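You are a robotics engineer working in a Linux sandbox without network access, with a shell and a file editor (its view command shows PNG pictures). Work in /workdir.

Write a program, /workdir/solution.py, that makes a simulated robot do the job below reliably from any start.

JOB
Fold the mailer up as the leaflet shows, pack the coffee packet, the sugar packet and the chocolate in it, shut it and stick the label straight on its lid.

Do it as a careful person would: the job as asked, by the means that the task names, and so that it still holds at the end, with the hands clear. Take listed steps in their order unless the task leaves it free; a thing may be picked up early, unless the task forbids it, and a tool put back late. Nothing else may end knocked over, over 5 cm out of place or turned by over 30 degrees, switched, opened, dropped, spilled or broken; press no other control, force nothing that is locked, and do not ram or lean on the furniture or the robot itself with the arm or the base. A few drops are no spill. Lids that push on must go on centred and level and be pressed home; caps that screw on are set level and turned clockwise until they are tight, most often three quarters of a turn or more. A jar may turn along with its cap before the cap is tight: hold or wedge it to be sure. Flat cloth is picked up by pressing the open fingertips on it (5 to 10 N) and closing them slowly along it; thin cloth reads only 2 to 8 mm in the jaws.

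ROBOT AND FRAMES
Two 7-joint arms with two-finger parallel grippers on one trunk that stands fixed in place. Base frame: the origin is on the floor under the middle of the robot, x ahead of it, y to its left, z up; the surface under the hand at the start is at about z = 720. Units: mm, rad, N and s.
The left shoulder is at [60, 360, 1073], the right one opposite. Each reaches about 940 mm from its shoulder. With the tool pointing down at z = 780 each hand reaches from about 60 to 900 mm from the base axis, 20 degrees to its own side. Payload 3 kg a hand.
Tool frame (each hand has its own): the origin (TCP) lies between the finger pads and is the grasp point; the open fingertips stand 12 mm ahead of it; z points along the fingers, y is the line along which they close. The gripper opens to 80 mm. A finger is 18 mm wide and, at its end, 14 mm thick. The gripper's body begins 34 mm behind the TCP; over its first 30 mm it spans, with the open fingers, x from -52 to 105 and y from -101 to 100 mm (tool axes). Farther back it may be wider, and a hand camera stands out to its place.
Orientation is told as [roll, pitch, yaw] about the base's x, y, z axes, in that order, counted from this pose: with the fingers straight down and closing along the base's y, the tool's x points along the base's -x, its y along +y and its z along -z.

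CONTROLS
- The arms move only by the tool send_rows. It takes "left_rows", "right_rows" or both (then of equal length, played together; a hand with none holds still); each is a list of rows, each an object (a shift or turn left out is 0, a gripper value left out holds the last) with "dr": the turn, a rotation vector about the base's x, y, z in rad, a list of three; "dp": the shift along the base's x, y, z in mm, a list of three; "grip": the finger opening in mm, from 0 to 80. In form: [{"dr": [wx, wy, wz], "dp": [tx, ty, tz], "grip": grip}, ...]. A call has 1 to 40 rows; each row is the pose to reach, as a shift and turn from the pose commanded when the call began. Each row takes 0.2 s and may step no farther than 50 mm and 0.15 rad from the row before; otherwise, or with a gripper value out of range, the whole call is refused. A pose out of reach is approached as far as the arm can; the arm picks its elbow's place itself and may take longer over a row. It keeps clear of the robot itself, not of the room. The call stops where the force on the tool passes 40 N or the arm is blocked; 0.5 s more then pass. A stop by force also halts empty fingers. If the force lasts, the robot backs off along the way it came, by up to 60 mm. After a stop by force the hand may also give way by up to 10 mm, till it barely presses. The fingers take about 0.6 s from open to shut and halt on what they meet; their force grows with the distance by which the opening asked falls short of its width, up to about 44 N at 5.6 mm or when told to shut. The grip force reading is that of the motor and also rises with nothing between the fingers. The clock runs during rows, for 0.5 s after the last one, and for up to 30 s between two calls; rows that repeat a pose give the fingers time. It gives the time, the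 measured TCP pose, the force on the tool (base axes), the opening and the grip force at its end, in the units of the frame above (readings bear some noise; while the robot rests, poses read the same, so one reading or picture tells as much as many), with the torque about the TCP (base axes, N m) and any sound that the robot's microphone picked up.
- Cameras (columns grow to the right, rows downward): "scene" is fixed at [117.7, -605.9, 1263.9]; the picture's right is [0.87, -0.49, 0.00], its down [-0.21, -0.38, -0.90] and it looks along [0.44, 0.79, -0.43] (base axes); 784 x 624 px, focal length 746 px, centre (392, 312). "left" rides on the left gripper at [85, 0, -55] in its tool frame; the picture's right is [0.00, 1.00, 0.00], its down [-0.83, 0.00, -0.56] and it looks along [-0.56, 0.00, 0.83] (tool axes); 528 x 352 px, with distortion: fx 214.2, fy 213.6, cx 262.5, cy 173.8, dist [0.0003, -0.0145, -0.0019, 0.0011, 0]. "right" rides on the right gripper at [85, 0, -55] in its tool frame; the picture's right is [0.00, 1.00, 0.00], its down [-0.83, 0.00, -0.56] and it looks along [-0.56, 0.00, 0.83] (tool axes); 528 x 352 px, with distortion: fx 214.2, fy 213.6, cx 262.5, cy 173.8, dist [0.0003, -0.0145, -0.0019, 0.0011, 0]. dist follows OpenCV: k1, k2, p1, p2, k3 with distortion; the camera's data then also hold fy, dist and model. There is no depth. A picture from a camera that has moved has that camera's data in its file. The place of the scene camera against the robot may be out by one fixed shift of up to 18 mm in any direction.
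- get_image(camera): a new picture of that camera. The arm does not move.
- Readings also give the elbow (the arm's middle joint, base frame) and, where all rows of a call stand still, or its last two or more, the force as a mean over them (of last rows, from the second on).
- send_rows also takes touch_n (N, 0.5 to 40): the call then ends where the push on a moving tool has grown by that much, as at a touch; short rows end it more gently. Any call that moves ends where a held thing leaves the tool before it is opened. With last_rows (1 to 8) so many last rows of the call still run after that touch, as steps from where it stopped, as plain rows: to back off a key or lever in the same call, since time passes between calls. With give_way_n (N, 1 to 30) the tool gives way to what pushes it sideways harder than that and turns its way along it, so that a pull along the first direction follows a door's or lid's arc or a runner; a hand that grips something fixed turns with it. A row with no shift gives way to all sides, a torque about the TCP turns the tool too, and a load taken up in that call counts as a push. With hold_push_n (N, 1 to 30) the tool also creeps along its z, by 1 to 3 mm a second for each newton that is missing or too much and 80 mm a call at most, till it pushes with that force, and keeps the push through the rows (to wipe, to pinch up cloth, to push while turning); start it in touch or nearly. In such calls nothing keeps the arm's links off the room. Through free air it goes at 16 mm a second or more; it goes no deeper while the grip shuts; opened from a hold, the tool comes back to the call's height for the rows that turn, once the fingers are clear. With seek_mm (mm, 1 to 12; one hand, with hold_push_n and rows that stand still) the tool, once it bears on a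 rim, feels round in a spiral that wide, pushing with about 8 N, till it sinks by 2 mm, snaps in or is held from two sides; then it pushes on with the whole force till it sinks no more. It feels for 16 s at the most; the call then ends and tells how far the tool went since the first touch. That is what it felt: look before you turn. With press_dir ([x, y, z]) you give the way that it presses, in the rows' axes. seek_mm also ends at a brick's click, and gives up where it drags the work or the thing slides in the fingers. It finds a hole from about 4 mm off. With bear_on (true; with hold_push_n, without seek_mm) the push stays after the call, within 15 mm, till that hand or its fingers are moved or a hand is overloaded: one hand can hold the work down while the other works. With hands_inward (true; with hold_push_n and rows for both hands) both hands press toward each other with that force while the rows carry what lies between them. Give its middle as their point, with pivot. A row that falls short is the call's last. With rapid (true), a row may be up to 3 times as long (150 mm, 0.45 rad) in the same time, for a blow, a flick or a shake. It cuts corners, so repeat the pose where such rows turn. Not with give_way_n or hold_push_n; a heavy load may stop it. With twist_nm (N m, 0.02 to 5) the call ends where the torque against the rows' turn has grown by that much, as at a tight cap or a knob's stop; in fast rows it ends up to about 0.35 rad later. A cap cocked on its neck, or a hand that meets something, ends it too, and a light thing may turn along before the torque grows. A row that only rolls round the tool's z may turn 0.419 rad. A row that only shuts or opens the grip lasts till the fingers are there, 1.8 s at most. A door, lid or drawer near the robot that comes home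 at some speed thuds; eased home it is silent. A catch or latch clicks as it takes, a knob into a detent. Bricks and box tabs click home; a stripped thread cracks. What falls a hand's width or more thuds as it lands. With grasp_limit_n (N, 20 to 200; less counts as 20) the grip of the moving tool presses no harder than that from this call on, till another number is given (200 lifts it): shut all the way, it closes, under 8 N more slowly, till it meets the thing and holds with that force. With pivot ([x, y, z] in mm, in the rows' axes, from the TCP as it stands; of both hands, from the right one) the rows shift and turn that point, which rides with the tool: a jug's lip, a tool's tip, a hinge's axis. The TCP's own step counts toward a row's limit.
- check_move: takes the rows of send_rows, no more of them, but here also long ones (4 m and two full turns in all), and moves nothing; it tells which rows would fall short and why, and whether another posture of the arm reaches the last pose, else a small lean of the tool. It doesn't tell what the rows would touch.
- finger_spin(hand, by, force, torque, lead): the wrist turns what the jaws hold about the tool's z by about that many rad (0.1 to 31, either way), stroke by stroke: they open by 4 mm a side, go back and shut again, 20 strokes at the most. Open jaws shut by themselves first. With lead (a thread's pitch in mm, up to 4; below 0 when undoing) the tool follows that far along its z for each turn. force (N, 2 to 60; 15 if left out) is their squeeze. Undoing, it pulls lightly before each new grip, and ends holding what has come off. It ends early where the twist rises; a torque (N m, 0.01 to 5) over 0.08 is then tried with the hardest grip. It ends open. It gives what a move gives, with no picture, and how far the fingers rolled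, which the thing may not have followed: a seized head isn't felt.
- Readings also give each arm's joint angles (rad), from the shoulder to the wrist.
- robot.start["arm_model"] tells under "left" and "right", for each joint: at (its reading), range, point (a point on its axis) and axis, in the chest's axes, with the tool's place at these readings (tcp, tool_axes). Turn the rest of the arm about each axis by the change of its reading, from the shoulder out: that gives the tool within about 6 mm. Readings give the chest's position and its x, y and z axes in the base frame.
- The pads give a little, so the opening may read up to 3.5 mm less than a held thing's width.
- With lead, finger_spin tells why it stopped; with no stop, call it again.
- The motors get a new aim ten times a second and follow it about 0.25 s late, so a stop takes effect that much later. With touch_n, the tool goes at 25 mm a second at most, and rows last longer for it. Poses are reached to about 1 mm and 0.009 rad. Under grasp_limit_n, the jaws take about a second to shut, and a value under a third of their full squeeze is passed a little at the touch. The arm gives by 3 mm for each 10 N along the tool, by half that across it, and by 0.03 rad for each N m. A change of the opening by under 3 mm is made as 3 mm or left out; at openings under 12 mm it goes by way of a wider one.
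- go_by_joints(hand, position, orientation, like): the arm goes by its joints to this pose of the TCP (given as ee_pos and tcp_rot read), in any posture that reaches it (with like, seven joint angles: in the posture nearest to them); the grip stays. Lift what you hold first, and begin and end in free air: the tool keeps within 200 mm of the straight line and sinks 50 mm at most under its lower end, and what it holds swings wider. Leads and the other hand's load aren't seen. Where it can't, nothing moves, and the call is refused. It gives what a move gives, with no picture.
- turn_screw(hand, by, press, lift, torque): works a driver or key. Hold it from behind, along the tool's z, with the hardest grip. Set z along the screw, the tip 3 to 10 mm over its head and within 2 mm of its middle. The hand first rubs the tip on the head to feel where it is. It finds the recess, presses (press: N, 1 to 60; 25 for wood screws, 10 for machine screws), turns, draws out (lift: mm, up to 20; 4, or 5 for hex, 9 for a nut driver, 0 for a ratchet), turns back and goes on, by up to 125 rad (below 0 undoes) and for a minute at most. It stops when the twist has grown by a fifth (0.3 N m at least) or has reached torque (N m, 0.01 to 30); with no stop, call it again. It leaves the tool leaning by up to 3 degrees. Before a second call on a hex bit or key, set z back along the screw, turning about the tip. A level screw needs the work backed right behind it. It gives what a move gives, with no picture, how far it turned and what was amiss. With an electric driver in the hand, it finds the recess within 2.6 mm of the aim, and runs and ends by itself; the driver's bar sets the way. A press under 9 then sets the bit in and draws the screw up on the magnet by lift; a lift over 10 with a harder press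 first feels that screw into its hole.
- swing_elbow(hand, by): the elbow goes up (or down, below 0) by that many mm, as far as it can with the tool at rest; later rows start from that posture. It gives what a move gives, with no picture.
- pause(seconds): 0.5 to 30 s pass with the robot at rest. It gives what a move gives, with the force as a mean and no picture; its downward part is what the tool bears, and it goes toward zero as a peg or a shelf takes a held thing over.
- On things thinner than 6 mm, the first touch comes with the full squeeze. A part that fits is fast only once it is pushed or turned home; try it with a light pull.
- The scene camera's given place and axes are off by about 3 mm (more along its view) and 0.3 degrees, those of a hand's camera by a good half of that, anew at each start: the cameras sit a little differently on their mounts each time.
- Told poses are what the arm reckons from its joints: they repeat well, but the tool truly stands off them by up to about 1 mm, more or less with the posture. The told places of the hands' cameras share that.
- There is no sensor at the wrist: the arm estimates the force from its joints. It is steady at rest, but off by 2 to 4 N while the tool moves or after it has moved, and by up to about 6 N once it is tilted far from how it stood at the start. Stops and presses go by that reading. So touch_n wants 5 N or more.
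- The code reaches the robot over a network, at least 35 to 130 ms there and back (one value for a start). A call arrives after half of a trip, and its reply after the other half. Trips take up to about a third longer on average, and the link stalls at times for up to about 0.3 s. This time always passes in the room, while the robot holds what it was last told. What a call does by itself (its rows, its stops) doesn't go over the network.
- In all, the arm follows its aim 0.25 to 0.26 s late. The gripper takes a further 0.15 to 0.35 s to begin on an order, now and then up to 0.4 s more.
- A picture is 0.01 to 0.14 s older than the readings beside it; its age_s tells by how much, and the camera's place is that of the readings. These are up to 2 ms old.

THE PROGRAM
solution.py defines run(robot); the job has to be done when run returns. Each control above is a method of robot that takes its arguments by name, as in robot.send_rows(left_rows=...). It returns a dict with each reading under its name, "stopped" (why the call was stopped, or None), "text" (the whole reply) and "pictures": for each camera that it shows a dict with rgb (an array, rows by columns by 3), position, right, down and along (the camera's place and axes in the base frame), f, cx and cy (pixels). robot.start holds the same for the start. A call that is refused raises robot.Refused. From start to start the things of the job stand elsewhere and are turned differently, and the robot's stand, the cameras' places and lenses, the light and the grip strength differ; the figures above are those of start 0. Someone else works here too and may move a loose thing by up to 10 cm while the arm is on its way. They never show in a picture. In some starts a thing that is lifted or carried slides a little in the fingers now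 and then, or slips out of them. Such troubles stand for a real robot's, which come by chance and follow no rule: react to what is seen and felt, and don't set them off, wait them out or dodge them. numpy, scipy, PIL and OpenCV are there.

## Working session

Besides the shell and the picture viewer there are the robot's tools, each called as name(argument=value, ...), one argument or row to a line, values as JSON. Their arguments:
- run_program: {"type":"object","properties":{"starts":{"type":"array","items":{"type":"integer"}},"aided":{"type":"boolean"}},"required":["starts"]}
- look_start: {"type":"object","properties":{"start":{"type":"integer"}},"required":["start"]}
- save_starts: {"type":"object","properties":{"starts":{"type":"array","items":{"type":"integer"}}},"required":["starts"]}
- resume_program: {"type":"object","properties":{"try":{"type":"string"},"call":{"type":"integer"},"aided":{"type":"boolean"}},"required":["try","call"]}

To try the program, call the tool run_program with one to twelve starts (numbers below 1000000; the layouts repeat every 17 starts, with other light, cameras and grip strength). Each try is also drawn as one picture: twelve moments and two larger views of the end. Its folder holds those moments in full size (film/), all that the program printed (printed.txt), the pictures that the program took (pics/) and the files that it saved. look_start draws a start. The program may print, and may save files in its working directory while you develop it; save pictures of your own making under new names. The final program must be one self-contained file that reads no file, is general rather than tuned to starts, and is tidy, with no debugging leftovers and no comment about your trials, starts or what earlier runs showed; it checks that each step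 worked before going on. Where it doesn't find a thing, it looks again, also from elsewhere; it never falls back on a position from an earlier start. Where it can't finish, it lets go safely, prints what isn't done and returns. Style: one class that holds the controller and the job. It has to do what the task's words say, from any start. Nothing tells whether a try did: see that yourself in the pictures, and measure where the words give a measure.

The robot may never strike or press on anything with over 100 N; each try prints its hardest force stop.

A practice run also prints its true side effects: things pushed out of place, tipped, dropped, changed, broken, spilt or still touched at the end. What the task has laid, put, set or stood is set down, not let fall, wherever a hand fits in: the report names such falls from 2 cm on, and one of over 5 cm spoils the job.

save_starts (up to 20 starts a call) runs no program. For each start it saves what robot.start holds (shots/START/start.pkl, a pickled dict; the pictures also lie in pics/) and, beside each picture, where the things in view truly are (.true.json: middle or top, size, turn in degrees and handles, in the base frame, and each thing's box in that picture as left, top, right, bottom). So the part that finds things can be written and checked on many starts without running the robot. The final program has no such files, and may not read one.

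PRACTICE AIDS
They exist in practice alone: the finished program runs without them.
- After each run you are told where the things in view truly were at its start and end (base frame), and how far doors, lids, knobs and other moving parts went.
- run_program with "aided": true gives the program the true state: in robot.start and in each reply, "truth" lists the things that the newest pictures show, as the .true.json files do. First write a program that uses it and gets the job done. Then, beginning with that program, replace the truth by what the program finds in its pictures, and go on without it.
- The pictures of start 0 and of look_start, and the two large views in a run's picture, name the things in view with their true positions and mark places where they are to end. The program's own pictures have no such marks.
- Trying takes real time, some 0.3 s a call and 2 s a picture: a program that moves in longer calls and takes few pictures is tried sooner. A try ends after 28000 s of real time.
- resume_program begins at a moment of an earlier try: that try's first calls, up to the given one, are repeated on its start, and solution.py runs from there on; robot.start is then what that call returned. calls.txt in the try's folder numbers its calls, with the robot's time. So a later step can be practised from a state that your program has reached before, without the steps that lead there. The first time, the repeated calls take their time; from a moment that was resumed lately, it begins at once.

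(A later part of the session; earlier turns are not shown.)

```bash
cd /workdir/fin; wc -l *.py; cat a_geo.py; cat c_ctl.py
```

```text
  313 a_geo.py
  264 b_see.py
   90 c_ctl.py
  749 d_job.py
   55 fake.py
   17 mk.py
  132 z_dev.py
 1620 total
"""Fold a roll-end mailer, pack three packets in it, shut it and label its lid.

Units are mm, N and degrees. The mailer frame lies on the table under the middle of the
mailer's base, with X to its right and Y toward its lid. A tool pose is (position, axes,
opening). Poses at the mailer are written for its right side; the left hand mirrors them.
"""
import cv2
import numpy as np
from scipy.optimize import minimize
from scipy.spatial.transform import Rotation

TABLE = 720.0
HANDS = ('left', 'right')
OTHER = {'left': 'right', 'right': 'left'}
SIDE = {'left': -1, 'right': 1}
X, Y, Z = np.eye(3)
DOWN = np.diag([-1.0, 1.0, -1.0])
ROOM = 20  # wanted between the work and other things
TIP = 12.2  # from the TCP to the fingertips
WRIST = 207  # from the TCP back to the wrist
SHOULDERS = {'left': (60, 360, 1073), 'right': (60, -360, 1073)}
CRAMPED = 310  # a wrist comes no nearer to its shoulder
HAND_PARTS = (((-32, 32), (-102, 102), (-100, -34)),  # body
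              ((-55, -32), (-20, 20), (-82, -46)),  # plug
              ((75, 116), (-17, 17), (-82, -48)),  # camera
              ((-44, 44), (-44, 44), (-160, -100)),  # flange
              ((-54, 54), (-54, 54), (-265, -160)))  # wrist


# ---------------------------------------------------------------- geometry

def unit(vector):
    return np.asarray(vector, float) / np.linalg.norm(vector)


def sin(degrees):
    return np.sin(np.radians(degrees))


def cos(degrees):
    return np.cos(np.radians(degrees))


def turn(rotation_vector):
    return Rotation.from_rotvec(np.radians(rotation_vector)).as_matrix()


def wrapped(degrees, period=360):
    return (degrees + period / 2) % period - period / 2


def blend(table, key):
    """Interpolate the other columns of a table at a value of its first."""
    keys, *columns = np.array(table, float).T
    return [np.interp(key, keys, column) for column in columns]


def on_table(place):
    """Axes and origin of the frame that lies at (x, y, yaw) on the table."""
    return turn(place[2] * Z), np.array([place[0], place[1], TABLE])


def placed(points, frame):
    return np.asarray(points, float) @ frame[0].T + frame[1]


def along_outline(polygon, spacing):
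    """Points spread along a counter-clockwise polygon, and the outward normals at them."""
    points, normals = [], []
    for a, b in zip(polygon, np.roll(polygon, -1, 0)):
        count = max(1, round(np.linalg.norm(b - a) / spacing))
        points += [(*a + (b - a) * (k + 0.5) / count, 0) for k in range(count)]
        normals += [np.cross(unit([*b - a, 0]), Z)] * count
    return np.array(points), np.array(normals)


def box_points(spans, spacing=25):
    axes = [np.linspace(low, high, int((high - low) / spacing) + 2) for low, high in spans]
    return np.stack(np.meshgrid(*axes), -1).reshape(-1, len(spans))


def hand_boxes(opening):
    finger = (opening / 2, opening / 2 + 14)
    return HAND_PARTS + tuple(((-9, 9), span, (-34, TIP)) for span in (finger, (-finger[1], -finger[0])))


def hand_points(pose, spacing=25):
    points = np.vstack([box_points(box, spacing) for box in hand_boxes(pose[2])])
    return points @ pose[1].T + pose[0]


# ---------------------------------------------------------------- the mailer

def blank_panels():
    """name -> (parent, point on the crease, direction away from the crease, flat outline)."""
    middle = [('base', None, (0, 69), (0, -1), [(108.3, -69), (108.3, 69)]),
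              ('front', 'base', (0, -69), (0, -1), [(6, -133), (10, -141.5), (105, -141.5), (105, -69)]),
              ('back', 'base', (0, 69), (0, 1), [(105, 69), (105, 142)]),
              ('lid', 'back', (0, 142), (0, 1), [(96.7, 142), (96.7, 276.6)]),
              ('tuck', 'lid', (0, 276.6), (0, 1), [(91.5, 276.6), (91.5, 328), (78, 342)])]
    sides = [('front ear', 'front', [(105, -139), (145, -137), (169, -124), (169, -72), (105, -72)]),
             ('back ear', 'back', [(105, 72), (169, 72), (169, 124), (145, 137), (105, 139)]),
             ('wing', 'lid', [(96.7, 145), (120, 152), (140, 171), (159, 200), (159, 246), (96.7, 269)]),
             ('outer wall', 'base', [(108.3, -69), (181.2, -69), (181.2, 69), (108.3, 69)]),
             ('wall top', 'outer wall', [(181.2, -65.5), (188.1, -65.5), (188.1, 65.5), (181.2, 65.5)]),
             ('inner wall', 'wall top', [(188.1, -65.5), (259, -63), (259, 63), (188.1, 65.5)])]
    panels = {name: (parent, (*crease, 0), (*away, 0), np.array(half + [(-x, y) for x, y in half[::-1]]))
              for name, parent, crease, away, half in middle}
    for hand, side in SIDE.items():
        for name, parent, outline in sides:
            panels[f'{hand} {name}'] = (parent if parent in panels else f'{hand} {parent}',
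                                        (side * outline[0][0], 0, 0), (side, 0, 0),
                                        np.array(outline)[::side] * (side, 1))
    return panels


PANELS = blank_panels()


def panel_frames(shape):
    """name -> frame that takes a panel from the flat blank into the mailer frame.

    A shape gives the angles of the creases; that of the base is its tilt about the back crease,
    and 'lift' is how far that crease is off the table."""
    frames = {None: (np.eye(3), (1.5 + shape.get('lift', 0)) * Z)}
    for name, (parent, crease, away, _) in PANELS.items():
        fold = turn(np.cross(away, Z) * shape.get(name, 0))
        frames[name] = frames[parent][0] @ fold, placed(crease - fold @ crease, frames[parent])
    del frames[None]
    return frames


def spot(shape, panel, point):
    return placed(point, panel_frames(shape)[panel])


def outline_points(shape, spacing=20):
    return np.vstack([placed(along_outline(PANELS[name][3], spacing)[0], frame)
                      for name, frame in panel_frames(shape).items()])


# ---------------------------------------------------------------- tool poses

def pointing(fingers, camera):
    """Tool axes with the fingers along one direction and the camera toward another."""
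    z = unit(fingers)
    x = unit(camera - z * np.dot(camera, z))
    return np.c_[x, np.cross(z, x), z]


def leaning(right=0, back=0, camera=0):
    """Tool axes with the wrist leaning toward X and Y, and the camera at an angle from X."""
    return turn((-back, right, 0)) @ turn(camera * Z) @ pointing(-Z, X)


def upright(x, y, z, camera=0, opening=80):
    return np.array([x, y, z], float), leaning(camera=camera), opening


def shifted(pose, *offset):
    return pose[0] + offset, pose[1], pose[2]


def backed(pose, distance):
    return shifted(pose, *-distance * pose[1][:, 2])


def opened(pose, opening):
    return pose[0], pose[1], opening


def mirrored(pose, hand):
    side = SIDE[hand]
    return pose[0] * (side, 1, 1), pose[1] * [[side], [1], [1]] * (1, side, 1), pose[2]


def sweep(pose_at, start, end, step=9):
    return [pose_at(value) for value in np.linspace(start, end, int(abs(end - start) / step) + 2)]


def touching(shape, panel, point, axes, opening=0):
    """The pose whose leading fingertip corner lies on the outer face of a panel."""
    frame = panel_frames(shape)[panel]
    reach = opening / 2 + 14
    corners = np.array([(x, y, TIP) for x in (-9, 9) for y in (-reach, reach)]) @ axes.T
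    lead = corners @ frame[0][:, 2]
    weights = np.exp((lead - lead.max()) / 2)
    return placed((*point, -1.5), frame) - weights @ corners / weights.sum(), axes, opening


def under_wing(back):
    """Shut fingers behind the wing, lifting lid and back wall to an angle."""
    pitch, x, y, wing, lid = blend([(20, 20, 126, 236, 18, 9), (35, 10, 123, 236, 14, 12),
                                    (50, -2, 121, 236, 12, 10), (65, -22, 112, 236, 8, 7),
                                    (80, -32, 107, 225, 8, 5), (140, -35, 107, 195, 8, 8)], back)
    frames = panel_frames({'back': back, 'lid': lid, 'right wing': wing})
    axes = frames['lid'][0] @ pointing((-cos(pitch), 0, -sin(pitch)), Z)
    return placed((x, y, -1.5), frames['right wing']) - axes @ (9, 0, 12), axes, 0


def behind_back_wall(back):
    return touching({'back': back}, 'back', (20, 124), leaning(0, 18, 90), 60)


def before_lid(angle):
    """Shut fingers on the lid's inner face, pushing it over backward."""
    return upright(20, 69 + 250 * cos(angle) - 15.5 * sin(angle), 13.5 + 250 * sin(angle) + 2 * cos(angle), 0, 0)


def on_front_wall(tilt=0, wall=90, lift=0, opening=0):
    """Jaws on the top of the front wall."""
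    frame = panel_frames({'base': tilt, 'front': wall, 'lift': lift})['front']
    return placed((75, -123, 0), frame), turn((90 - wall - tilt) * X) @ leaning(10), opening


def on_side_wall(opening=0):
    return np.array([104.7, -42, 60]), leaning(0, -18, -90), opening


def on_wing(back, wing, opening=5):
    frame = panel_frames({'back': back, 'right wing': wing})['right wing']
    return placed((140, 230, 0), frame), frame[0] @ pointing((-sin(28), -cos(28), 0), X), opening


def behind_back_ear(ear, back):
    *lean, height, wall = blend([(-22, 35, -8, -10, 49, back), (30, 27, -9, -40, 48, 88), (90, 20, -14, -85, 50, 82),
                                 (125, 20.7, -16.7, -104, 48.7, 70), (142, 21, -18, -113, 48, 70)], ear)
    return touching({'back': wall, 'right back ear': ear}, 'right back ear', (157, 69 + height), leaning(*lean))


def behind_front_ear(ear):
    *lean, height = blend([(-14, 5, 0, -85, 43), (70, 3, 0, -95, 46), (145, 10, 0, -100, 48)], ear)
    return touching({'front': 90, 'right front ear': ear}, 'right front ear', (155, -69 - height), leaning(*lean))


def behind_wing(wing):
    *lean, height = blend([(-66, 14, 14, 20, 88), (-20, 18, 12, 0, 85), (40, 20, -6, -40, 85),
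                           (90, 12, -16, -85, 85), (155, 0, -24, -90, 85)], wing)
    return touching({'back': 89, 'right wing': wing}, 'right wing', (148.7, 142 + height), leaning(*lean))


def from_side(x, z, pitch, opening, across, y=-25):
    """Fingers pointing inward and down, with the tip's point `across` outward of their middle on (x, z)."""
    axes = pointing((-cos(pitch), 0, -sin(pitch)), -Y)
    return np.array([x, y, z]) - TIP * axes[:, 2] - across * np.array([sin(pitch), 0, -cos(pitch)]), axes, opening


def under_flap(angle):
    """Shut fingers under the side flap, lifting it to an angle."""
    radius, depth, pitch = blend([(20, 134, 15, 58), (40, 130, 6, 50), (50, 128, 1.5, 50), (90, 122, 1.5, 50)], angle)
    return from_side(108.3 + radius * cos(angle) + depth * sin(angle),
                     1.5 + radius * sin(angle) - depth * cos(angle), pitch, 0, -14, -30)


def beside_flap(lift):
    """Shut fingers under the end of the flat side flap while the base is tilted back."""
    return from_side(248, 31 + lift, 58, 0, -14, -30)


def over_side_wall(angle):
    """One finger rolls the inner wall over the top while the other opens to stay outside."""
    opening = np.interp(angle, (10, 55), (0, 54))
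    return from_side(105 - 42 * sin(angle) + 4 * cos(angle), 76 + 42 * cos(angle) + 3 * sin(angle),
                     50, opening, -opening / 2)


def astride_side_wall(x, z, pitch, gap, opening=None):
    """Jaws `gap` apart astride the rolled wall, the outer fingertip on (x, z)."""
    return opened(from_side(x, z, pitch, gap, gap / 2), gap if opening is None else opening)


def behind_tuck(back):
    """Shut fingers behind the top of the upright lid."""
    return upright(*spot({'back': back}, 'tuck', (50, 342, 0)) + (0, 9, -4), -90, 0)


def on_tuck(tuck, lid, opening=0):
    frame = panel_frames({'back': 90, 'lid': lid, 'tuck': tuck})['tuck']
    return placed((56, 320.6, 0), frame) + Z, frame[0] @ pointing(-Y, X), opening


def astride_tuck(lid, tuck, radius, slant, slack=0):
    """Jaws astride the tuck's crease: one fingertip on the tuck, the other on the lid."""
    contact = radius * np.array([0, cos(tuck), sin(tuck)]) + 1.5 * np.array([0, sin(tuck), -cos(tuck)])
    fingers, across = -np.array([0, cos(slant), sin(slant)]), np.array([0, sin(slant), -cos(slant)])
    opening = (contact[2] + 1.5) / cos(slant) + slack
    frame = panel_frames({'back': 90, 'lid': lid})['lid']
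    position = contact + across * opening / 2 - TIP * fingers + 276.6 * Y
    return placed(position, frame), frame[0] @ pointing(fingers, X), opening


def on_lid(lid, lean=0, opening=80):
    """The rear finger presses on the lid."""
    axes = leaning(0, -lean)
    point = spot({'back': 90, 'lid': lid}, 'lid', (0, 246, -1.5))
    return point - axes @ (0, -opening / 2, TIP), axes, opening


def holding_label(angle, radius=97, up=0):
    """Jaws on the label's near end, which they swing down about its far end on the lid."""
    tip = np.array([LABEL_OFFSET, 61 - radius * cos(angle), LID + 2 + radius * sin(angle) + up])
    return tip - TIP * LABEL_AXES[:, 2], LABEL_AXES, 0


VIEW = np.array([215.0, -10, 290]), leaning(18), 80
SURVEY = {'left': (np.array([500.0, 370, 1020]), DOWN, 80), 'right': (np.array([480.0, -320, 1020]), DOWN, 80)}
BOARD, FEEDER, LID = 8, 75, 74  # their heights
PACKETS = {'coffee packet': (56, -15), 'sugar packet': (-58, 15), 'chocolate': (-2, 0)}  # X in the box, lean of the hand
SIZES = {'coffee packet': (110, 52, 20), 'sugar packet': (90, 48, 18), 'chocolate': (100, 45, 17), 'label': (76, 114, 0)}
LABEL_OFFSET = 19  # to the right of the lid's middle, as the leaflet shows
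LABEL_AXES = pointing((0, cos(38), -sin(38)), X)
UPRIGHT = {'base': 0, 'lift': 0, 'front': 90}  # the mailer as a hand holds it by its front wall
EAR_ANGLE = 72  # an ear that stands in this far fits under the side wall


# ---------------------------------------------------------------- arm motion

def lean_and_yaw(axes, hand):
    """Split tool axes into a lean from upright and a yaw within the reach of that wrist."""
    pivot = np.cross(-Z, axes[:, 2])
    size = np.linalg.norm(pivot)
    lean = pivot / max(size, 1e-9) * np.degrees(np.arctan2(size, -axes[2, 2]))
    level = turn(-lean) @ axes @ DOWN
    middle = 85 if hand == 'right' else -55
    return np.array([*lean, middle + wrapped(np.degrees(np.arctan2(level[1, 0], level[0, 0])) - middle)])


def rows_between(hand, start, end, step):
    """Poses from one base-frame pose to the next, each within a row's reach of the last."""
    first, last = lean_and_yaw(start[1], hand), lean_and_yaw(end[1], hand)
    count = max(1, int(np.ceil(np.linalg.norm(end[0] - start[0]) / step)))
    while True:
        shares = np.linspace(0, 1, count + 1)[:, None]
        angles = np.radians(first + (last - first) * shares)
        turns = Rotation.from_rotvec(angles[:, :3]) * Rotation.from_rotvec(angles[:, 3:] * Z)
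        if (turns[1:] * turns[:-1].inv()).magnitude().max() <= 0.147:
            positions = start[0] + (end[0] - start[0]) * shares
            return [(p, axes, end[2]) for p, axes in zip(positions, turns.as_matrix() @ DOWN)][1:]
        count += 1


def arm_chain(model, joints):
    """Tool position and axes, and each joint's point and axis, from the chest."""
    axes, origin, points, directions = np.eye(3), np.zeros(3), [], []
    for point, axis, angle in zip(model['point'], model['axis'], joints - np.array(model['at'])):
        points.append(axes @ point + origin)
        directions.append(axes @ unit(axis))
        step = Rotation.from_rotvec(directions[-1] * angle).as_matrix()
        axes, origin = step @ axes, step @ (origin - points[-1]) + points[-1]
    return axes @ model['tcp'] + origin, axes @ np.transpose(model['tool_axes']), np.array(points), np.array(directions)


def posture(model, hand, position, axes, now, elbow_out=110):
    """Joint angles for a tool pose (from the chest) with the elbow up and a little outward."""
    low, high = np.transpose(model['range'])
    found = []
    for wrist in (-2.5, -0.8, 1.0):
        joints = np.array([0.2, 0.1, 0.2, 2.4, 0, 0.8, wrist])
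        for _ in range(60):
            tcp, tool, points, directions = arm_chain(model, joints)
            outward = -SIDE[hand] * unit(np.cross(Z, position - 200 * axes[:, 2] - points[0]))
            error = np.r_[(position - tcp) / 300, Rotation.from_matrix(axes @ tool.T).as_rotvec(),
                          (elbow_out - (points[3] - points[0]) @ outward) / 300]
            jacobian = np.r_[np.cross(directions, tcp - points).T / 300, directions.T,
                             [np.cross(directions, points[3] - points) @ outward / 300 * (np.arange(7) < 3)]]
            step = jacobian.T @ np.linalg.solve(jacobian @ jacobian.T + 1e-3 * np.eye(7), error)
            joints = np.clip(joints + step * min(1, 0.3 / (np.abs(step).max() + 1e-9)), low + 0.05, high - 0.05)
        strain = 0.3 * abs(joints[4]) + max(0, -joints[5]) + 0.05 * abs(joints[6] + 0.8)
        found.append((20 * np.linalg.norm(error) + strain, joints.tolist()))
    joints = np.array(min(found)[1])
    twin = np.r_[wrapped(joints[0] + np.pi, 2 * np.pi), -joints[1], wrapped(joints[2] + np.pi, 2 * np.pi), joints[3:]]
    return min(joints, twin, key=lambda q: np.abs(q - now).sum() + 6 * np.maximum(np.abs(q[[0, 2]]) - 1.6, 0).sum())


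def blocks_in_the_way(things, table_end):
    """(place, size) of the counter beside the table, the label feeder, the packets' board, its rim and the packets."""
    label, yaw = things['label'][0], wrapped(things['label'][1] + 90, 180) - 90
    row = unit((things['chocolate'][0] - things['coffee packet'][0]) * (1, 1, 0))
    board = np.mean([things[name][0] for name in PACKETS], 0) + 7 * row
    bearing = np.degrees(np.arctan2(row[1], row[0]))
    return [((600, table_end - 500, 0), (1200, 1000, 90)),
            ((*(label + turn(yaw * Z) @ (14 * Y))[:2], yaw), (120, 145, FEEDER + 1)),
            ((*board[:2], bearing), (270, 150, BOARD)), ((*(board + 132 * row)[:2], bearing), (10, 150, 30)),
            *[((*things[name][0][:2], things[name][1]), np.add(SIZES[name], (6, 6, BOARD))) for name in PACKETS]]


def footprint(shape, **poses):
    """What a mailer of this shape and the hands in these poses take up near the table, and where the wrists are."""
    poses = [(hand, mirrored(pose, hand)) for hand in poses for pose in poses[hand]]
    points = np.vstack([outline_points(shape)] + [hand_points(pose, 35) for _, pose in poses])
    return points[points[:, 2] < 110], [(hand, backed(pose, WRIST)[0]) for hand, pose in poses]


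def clearance(work, place, obstacles):
    """The least room that a footprint has at a place: to blocks on the table, and to the shoulders."""
    points, wrists = work
    frame = on_table(place)
    gaps = [np.linalg.norm(placed(wrist, frame) - SHOULDERS[hand]) - CRAMPED for hand, wrist in wrists]
    for where, size in obstacles:
        axes, origin = on_table(where)
        beyond = np.abs((placed(points, frame) - origin) @ axes) - np.multiply(size, (0.5, 0.5, 1))
        gaps.append(np.min(np.linalg.norm(np.maximum(beyond, 0), axis=1) + np.minimum(beyond.max(1), 0)))
    return min(gaps)
```

```bash
cd /workdir/fin; sed -n 1,420p d_job.py
```

```text
class MailerJob:
    """The robot's controller and the steps of the job. A step that goes wrong raises RuntimeError."""

    def __init__(self, robot):
        self.robot = robot
        self.state = robot.start
        self.arms = robot.start.get('arm_model')
        self.aim = {hand: self.pose(hand) for hand in HANDS}
        self.mounting = {hand: np.zeros(6) for hand in HANDS}
        self.loaded = set()  # hands that grip or press the mailer
        self.holder = None  # the hand that keeps it still while the other works
        self.carrier = None  # the hand that carries a packet
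        self.place = np.array([450.0, 0, -90])  # the mailer's x, y and yaw
        self.shape = dict.fromkeys([*PANELS, 'lift'], 0)  # the angles of its creases
        self.edge = None  # x of the table's front edge
        self.obstacles = []

    # ------------------------------------------------------------ controller

    def pose(self, hand):
        axes = Rotation.from_euler('xyz', self.state[f'{hand}_tcp_rot']).as_matrix() @ DOWN
        return np.array(self.state[f'{hand}_ee_pos'], float), axes, self.width(hand)

    def width(self, hand):
        return self.state[f'{hand}_gripper_width']

    def support(self, hand):
        return self.state[f'{hand}_contact_force'][2]

    def in_base(self, hand, pose, place=None):
        frame = on_table(self.place if place is None else place)
        position, axes, opening = mirrored(pose, hand)
        return placed(position, frame), frame[0] @ axes, opening

    def row(self, hand, pose):
        position, axes, _ = self.aim[hand]
        row = {'dp': (pose[0] - position).tolist(), 'dr': Rotation.from_matrix(pose[1] @ axes.T).as_rotvec().tolist()}
        return row if pose[2] is None else {**row, 'grip': float(np.clip(pose[2], 0, 80))}

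    def send(self, paths, **options):
        """Play lists of base-frame poses, one a row. A loaded hand keeps its aim, and so its push."""
        moving = list(paths)
        paths = {**{hand: [opened(self.aim[hand], None)] for hand in self.loaded}, **paths}
        count = max(map(len, paths.values()))
        for first in range(0, count, 40):
            part = {hand: (path + path[-1:] * count)[first:min(count, first + 40)] for hand, path in paths.items()}
            rows = {f'{hand}_rows': [self.row(hand, pose) for pose in part[hand]] for hand in part}
            self.state = self.robot.send_rows(**rows, **options)
            self.aim.update({hand: part[hand][-1] for hand in part})
            stopped, short = self.state['stopped'], 'out of reach' in self.state['text']
            if stopped or short:
                break
        missed = max(np.linalg.norm(self.pose(hand)[0] - paths[hand][-1][0]) for hand in moving)
        for hand in paths:
            if hand not in self.loaded or stopped:
                self.aim[hand] = self.pose(hand)
        if stopped and 'as much as' not in stopped:
            raise RuntimeError(stopped)
        if short and missed > 15:
            raise RuntimeError('a pose is out of reach')

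    def rows_through(self, hand, poses, step):
        rows = [self.aim[hand]]
        for pose in poses:
            rows += rows_between(hand, rows[-1], pose, step)
        return rows[1:]

    def travel(self, hand, *poses, step=45, **options):
        """Go through poses of the base frame, by at most `step` mm a row."""
        self.send({hand: self.rows_through(hand, poses, step)}, **options)

    def travel_both(self, **poses):
        self.send({hand: self.rows_through(hand, poses[hand], 45) for hand in poses})

    def move(self, hand, *poses, **options):
        """Go through poses of the mailer frame."""
        self.travel(hand, *[self.in_base(hand, pose) for pose in poses], **options)

    def outlook(self, hand):
        """Where a free hand waits, with its camera on the mailer."""
        return self.in_base(hand, VIEW, (max(self.place[0], 430), self.place[1], -90))

    def withdraw(self, hand, *poses):
        """Go through poses of the mailer frame and on to the outlook."""
        self.travel(hand, *[self.in_base(hand, pose) for pose in poses], self.outlook(hand))

    def grip(self, hand, opening, **options):
        self.travel(hand, *[opened(self.aim[hand], opening)] * 3, **options)

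    def seize(self, hand, name, thinnest, thickest, force=200):
        """Shut the jaws and make sure that the thing is between them."""
        self.grip(hand, 0, grasp_limit_n=force)
        if not thinnest <= self.width(hand) <= thickest:
            raise RuntimeError(f'the jaws missed the {name}')

    def wait(self, seconds):
        self.send({hand: [opened(self.aim[hand], None)] * int(5 * seconds) for hand in HANDS})

    def tidy_arm(self, hand):
        """Bring the arm into a posture with room in every joint, the tool staying where it is."""
        position, axes, _ = self.aim[hand]
        now = np.array(self.state[f'{hand}_joint angles'])
        change = posture(self.arms[hand], hand, position - self.state['chest position'], axes, now) - now
        orientation = Rotation.from_matrix(axes @ DOWN).as_euler('xyz')
        for share in np.linspace(0, 1, int(np.abs(change).max() / 0.6 + 0.6) + 1)[1:]:
            try:
                self.state = self.robot.go_by_joints(hand=hand, position=position.tolist(), orientation=orientation.tolist(),
                                                     like=(now + share * change).tolist())
            except self.robot.Refused:
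                break
            self.aim[hand] = self.pose(hand)

    def approach(self, hand, far, near, pose):
        """Reach a pose by way of two others, the last stretch slowly."""
        self.move(hand, far)
        self.tidy_arm(hand)
        self.move(hand, near)
        self.move(hand, pose, step=15)

    def bear(self, hand, force):
        """Push a hand down until it presses that much harder, and leave it loaded."""
        wanted = self.support(hand) + force
        self.loaded.add(hand)
        for _ in range(7):
            missing = wanted - self.support(hand)
            if missing < 3:
                break
            self.travel(hand, opened(shifted(self.aim[hand], 0, 0, -min(5, missing / 3)), None), step=2)

    def press(self, hand, x, y, axes, opening=80, force=10):
        """Hold the flat card down with the fingertips."""
        pose = np.array([x, y, 10.0]), axes, opening
        self.move(hand, shifted(pose, 0, 0, 80))
        self.tidy_arm(hand)
        self.move(hand, shifted(pose, 0, 0, 16))
        self.move(hand, pose, step=2, touch_n=8)
        self.bear(hand, force)

    def release(self, hand, *way):
        """Open a loaded hand, lift it and go on through poses of the mailer frame to the outlook."""
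        self.grip(hand, max(50, self.width(hand)))
        self.travel(hand, opened(shifted(self.aim[hand], 0, 0, 65), None))
        self.loaded.discard(hand)
        self.holder = None if self.holder == hand else self.holder
        self.aim[hand] = self.pose(hand)
        self.withdraw(hand, *way)

    def back_off(self, hand):
        """Set down what the hand carries, let go and leave for the outlook."""
        self.loaded.discard(hand)
        self.aim[hand] = self.pose(hand)
        if self.carrier == hand and self.width(hand) > 20:
            drop = self.aim[hand][0][2] - TABLE - 20
            self.travel(hand, opened(shifted(self.aim[hand], 0, 0, -drop), None), step=5, touch_n=8)
        self.carrier = None if self.carrier == hand else self.carrier
        self.holder = None if self.holder == hand else self.holder
        if self.aim[hand][0][2] < TABLE + 280:
            self.grip(hand, min(80, self.width(hand) + 25))
            clear = opened(backed(self.aim[hand], 50), None)
            self.travel(hand, clear, shifted(clear, 0, 0, max(0, TABLE + 300 - clear[0][2])), step=15)
        self.withdraw(hand)

    def attempt(self, step, check, *arguments):
        """Do a step until its check passes, three times at most."""
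        for tries_left in (2, 1, 0):
            try:
                step(*arguments)
                trouble = 'it did not stay as it should'
            except RuntimeError as error:
                trouble = str(error)
                for hand in sorted(HANDS, key=lambda hand: hand == self.holder):
                    if hand != self.holder or self.width(hand) < 0.8:
                        self.back_off(hand)
            if check(*arguments):
                return
            if not tries_left:
                raise RuntimeError(trouble)

    # ------------------------------------------------------------ looking

    def picture(self, hand):
        return remounted(prepared(self.robot.get_image(camera=hand)['pictures'][hand]), self.mounting[hand])

    def look(self, guess, hands=None):
        """Find the mailer from the outlooks. `guess` gives (expected angle, spread) for the creases that may have moved."""
        hands = hands or [hand for hand in HANDS if hand not in self.loaded]
        for offset in (None, (-30, 0, 40), (50, 0, 20)):
            for hand in hands:
                if offset:
                    self.travel(hand, shifted(self.outlook(hand), *offset))
                self.tidy_arm(hand)
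            pictures = [self.picture(hand) for hand in hands]
            fit = fit_mailer(pictures, self.place, self.shape, guess, *((10, 2) if self.holder else (35, 6)))
            if fit[1] < 0.7 and not self.holder:
                fit = max(fit, fit_mailer(pictures, self.place, self.shape, guess, 150, 44), key=lambda fit: fit[0])
            if fit[1] > 0.45:
                self.place, self.shape = fit[2:]
                if len(hands) == 1 and self.shape['front'] > 45:  # from one side, a standing box looks a little too near
                    self.place[1] += 2 * SIDE[hands[0]]
                return pictures
        raise RuntimeError('the mailer is not to be seen')

    def near(self, spread, *names):
        """A guess that these creases are much as they were."""
        return {name: (self.shape[name], spread) for name in names}

    def find(self, name):
        """Middle of the top and yaw of a packet or the label, looked for from where the hand is and then from elsewhere."""
        hand, levels, clarity = ('right', [FEEDER], 0.45) if name == 'label' else ('left', [BOARD, 0], 0.3)
        for offset in (None, (0, 0, 30), (-100, 0, 30), (-50, 150 * SIDE[hand], 30), (120, 0, 30)):
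            if offset:
                self.travel(hand, shifted(self.aim[hand], 0, 0, max(0, TABLE + 300 - self.aim[hand][0][2])),
                            shifted(SURVEY[hand], *offset))
            picture = self.picture(hand)
            fit = max((fit_block(picture, name, SIZES[name], level) for level in levels), key=lambda fit: fit[0])
            if fit[0] > clarity:
                return fit[1:]
        raise RuntimeError(f'the {name} is not to be seen')

    def home_in(self, hand, name, hover):
        """Follow a thing until it is where the hand hovers; `hover` gives that pose for its middle and yaw."""
        self.travel(hand, SURVEY[hand])
        middle, yaw = self.find(name)
        for _ in range(4):
            self.travel(hand, hover(middle, yaw))
            self.tidy_arm(hand)
            last, (middle, yaw) = middle, self.find(name)
            if np.linalg.norm(middle - last) < 15:
                return middle, yaw
        raise RuntimeError(f'the {name} does not keep still')

    def survey(self):
        """Find the mailer, the cameras' true mounting, the table's edge and what stands in the way."""
        self.travel_both(**{hand: [SURVEY[hand]] for hand in HANDS})
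        views = [(hand, self.picture(hand)) for hand in HANDS]
        self.place = search_places([picture for _, picture in views], self.place, self.shape, 150, 50)
        things = {name: self.find(name) for name in SIZES}
        self.obstacles = blocks_in_the_way(things, right_end(views[1][1], things['label'][0][1] - 110))
        self.travel_both(**{hand: [self.outlook(hand)] for hand in HANDS})
        pictures = self.look({})
        self.edge = front_edge(pictures)
        self.mounting = mounting_errors(views + list(zip(HANDS, pictures)), self.place)
        self.look({})

    # ------------------------------------------------------------ moving and holding the mailer

    def best_place(self, work, places, home):
        """The place that leaves a footprint room, as near to a home place as may be."""
        places = np.array(places, float)
        costs = np.abs(places - home) @ (0.1, 0.04, 0.5)
        best, best_score = None, -np.inf
        for k in np.argsort(costs):
            if ROOM - costs[k] < best_score:
                break
            score = min(ROOM, clearance(work, places[k], self.obstacles)) - costs[k]
            if score > best_score:
                best, best_score = places[k], score
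        return best

    def station(self, work):
        """A place for the mailer that is handy for both arms and leaves a footprint room."""
        places = [(x, y, yaw) for x in np.arange(max(380, self.edge + 90), 521, 10) for y in range(-160, 161, 10)
                  for yaw in range(-105, -74, 5)]
        return self.best_place(work, places, (470, self.place[1] / 2, -90))

    def room_for(self, hand, *poses):
        """The footprint of a hand in these poses while the other holds the front wall."""
        holding = [on_front_wall(), shifted(on_front_wall(), 10, 0, 60)]
        return footprint({**self.shape, **UPRIGHT}, **{hand: poses, OTHER[hand]: holding})

    def ear_room(self, hand):
        back = sweep(lambda ear: behind_back_ear(ear, 85), -24, 100, 25)
        front = sweep(behind_front_ear, -16, 40, 25)
        return self.room_for(hand, *back, backed(back[0], 60), *front, backed(front[0], 65))

    def flap_room(self, hand):
        return self.room_for(hand, shifted(beside_flap(0), 24, 0, 3), *sweep(under_flap, 24, 50),
                             shifted(under_flap(35), 60, 0, 25), astride_side_wall(110, 36, 96, 28))

    def drag_to_edge(self):
        """Slide the flat blank under both hands until its front wall overhangs the table."""
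        work = footprint({}, left=[shifted(under_wing(20), 60, 0, 10)] + sweep(under_wing, 20, 60),
                            right=[upright(238, 10, 14)])
        x = self.edge + 91.5
        goal = self.best_place(work, [(x, y, -90) for y in range(-130, 131, 10)], (x, self.place[1], -90))
        for _ in range(9):
            if np.all(np.abs(goal - self.place) < (5, 10, 2)):
                return
            for hand in HANDS:
                self.press(hand, 160, 30, leaning(), opening=0, force=0)
            for hand in HANDS:
                self.bear(hand, 9)
            way = 1.05 * (goal - self.place)
            length = np.linalg.norm(way[:2]) + 2.8 * abs(way[2])
            shares = np.linspace(0, min(1, 200 / length), int(min(200, length) / 6) + 2)[1:]
            self.send({hand: [self.in_base(hand, upright(160, 30, self.aim[hand][0][2] - TABLE, 0, 0), self.place + share * way)
                              for share in shares] for hand in HANDS})
            self.place = self.place + shares[-1] * way / 1.05
            self.loaded.clear()
            self.travel_both(**{hand: [shifted(self.aim[hand], 0, 0, 60), self.outlook(hand)] for hand in HANDS})
            self.look({})
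        raise RuntimeError('the blank does not follow the hands')

    def take_front_wall(self, hand, station):
        """Grip the front wall as it stands, raise it and bring the base down under it at a station."""
        tilt, wall, lift, start = self.shape['base'], self.shape['front'], self.shape['lift'], self.place
        slope = max(tilt + wall, 72)
        pose = on_front_wall(tilt, wall, lift)[0], on_front_wall(0, slope)[1], 70
        self.approach(hand, shifted(pose, 0, 0, 70), shifted(pose, 0, 0, 60), pose)
        self.seize(hand, 'front wall', 0.8, 7)

        def lowering(share):
            pose = on_front_wall(tilt * share, 90 + (slope - tilt - 90) * share, np.interp(share, (0, 0.3, 1), (5, 2, lift)))
            return self.in_base(hand, pose, start + (station - start) * np.interp(share, (0.1, 0.8), (1, 0)))
        self.travel(hand, *map(lowering, np.linspace(1, 0, 25)))
        self.place = station
        self.shape.update(UPRIGHT)

    def hold(self, hand, work, station=None):
        """Have a hand hold the mailer down by its front wall, where a footprint has room."""
        if station is None:
            station = self.station(work)
            enough = min(ROOM, clearance(work, station, self.obstacles)) - 5
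            if self.holder and clearance(work, self.place, self.obstacles) > enough:
                station = self.place
        if not self.holder:
            self.take_front_wall(hand, station)
        elif self.holder != hand:
            pose = on_front_wall(opening=50)
            self.approach(hand, shifted(pose, 110, 0, 110), shifted(pose, 10, 0, 60), pose)
            self.seize(hand, 'front wall', 0.8, 7)
            self.loaded.add(hand)
            self.release(self.holder, shifted(pose, 150, 0, 130))
        self.holder = hand
        self.loaded.add(hand)
        self.move(hand, on_front_wall(lift=5), step=15)
        self.place = station
        self.move(hand, on_front_wall(lift=5), step=15)
        self.move(hand, on_front_wall(lift=-8), step=2, touch_n=6)
        self.bear(hand, 13)
        self.withdraw(OTHER[hand])

    def steady(self, hand):
        """Have a hand keep the box still by its side wall."""
        if self.holder == hand:
            return
        pose = on_side_wall(50)
        self.approach(hand, shifted(pose, 110, -20, 130), shifted(pose, 0, -15, 50), pose)
        self.seize(hand, 'side wall', 5, 15, force=20)
        self.loaded.add(hand)
        if self.holder:
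            self.let_go_of_side_wall()
        self.holder = hand

    def let_go_of_side_wall(self):
        hand, self.holder = self.holder, None
        self.grip(hand, 50)
        self.loaded.discard(hand)
        self.withdraw(hand, shifted(on_side_wall(50), 0, -15, 50), shifted(on_side_wall(50), 150, -10, 130))

    # ------------------------------------------------------------ front and back walls

    def get_under_wing(self):
        """Rock the blank on the table's edge, so that the lid rises and comes down on the left fingers."""
        self.drag_to_edge()
        start = under_wing(20)
        self.move('left', (np.array([260, 200, 200]), pointing((-0.8, 0, -0.6), -Y), 0), shifted(start, 70, 0, 90))
        self.move('right', upright(0, -138, 130, -90), upright(0, -138, 26, -90))
        self.move('right', upright(0, -138, 15 - 0.5 * (129 + self.edge - self.place[0]), -90), step=3)
        self.move('left', shifted(start, 60, 0, 10))
        self.move('left', start, step=15)
        self.move('right', upright(0, -138, 30, -90), step=3)
        self.move('right', upright(0, -138, 90, -90))
        self.press('right', 0, -14, leaning(0, -19, -90))
        self.move('left', *sweep(under_wing, 20, 100, 5))
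        self.wait(10)
        self.move('left', *sweep(under_wing, 100, 45, 5))
        self.release('right')
        self.look({'back': (40, 40), 'lid': (3, 8), 'left wing': (8, 10)}, ['right'])
        if self.shape['back'] < 30:
            raise RuntimeError('the fingers missed the lid')

    def raise_back_wall(self):
        """Lift lid and back wall past upright, then crease the wall with the other hand."""
        if self.shape['back'] < 30:
            self.get_under_wing()
        else:
            start = under_wing(self.shape['back'] - 12)
            self.approach('left', shifted(start, 120, 15, 60), shifted(start, 70, 10, 20), start)
        bent = {'back': (132, 15), 'lid': (5, 10), 'left wing': (8, 10), 'left back ear': (-5, 10), 'right back ear': (-3, 10)}
        self.press('right', 238, 10, leaning(), force=18)
        self.move('left', *sweep(under_wing, self.shape['back'] - 5, 137, 5))
        self.release('right')
        before = self.place
        self.look(bent, ['right'])
        if np.any(np.abs(self.place - before) > (25, 25, 8)):
            raise RuntimeError('the blank slid under the hand')
        start = behind_back_wall(125)
        self.move('right', shifted(start, 130, 30, 90), shifted(start, 0, 15, 60), start)
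        self.move('right', behind_back_wall(152), step=2)
        self.loaded.add('right')
        self.wait(15)
        self.move('right', start, step=4)
        self.loaded.discard('right')
        self.withdraw('right', shifted(start, 0, 15, 60), shifted(start, 190, 0, 90))
        self.look(bent, ['right'])
        self.press('right', 238, 10, leaning(), force=18)
        self.withdraw('left', *sweep(under_wing, 137, 72, 5), shifted(under_wing(72), 120, 15, 60))
        self.release('right')
        self.shape['back'] = 88

    def back_wall_stands(self):
        self.look({**self.near(50, 'back'), **self.near(10, 'lid', 'left wing', 'left back ear', 'right back ear')})
        return self.shape['back'] > 70

    def tip_blank(self):
        """Push the lid over until the blank lies on it and the front wall stands in the air."""
        start = self.shape['back'] - self.shape['base'] + 0.7 * self.shape['lid'] + 15
```

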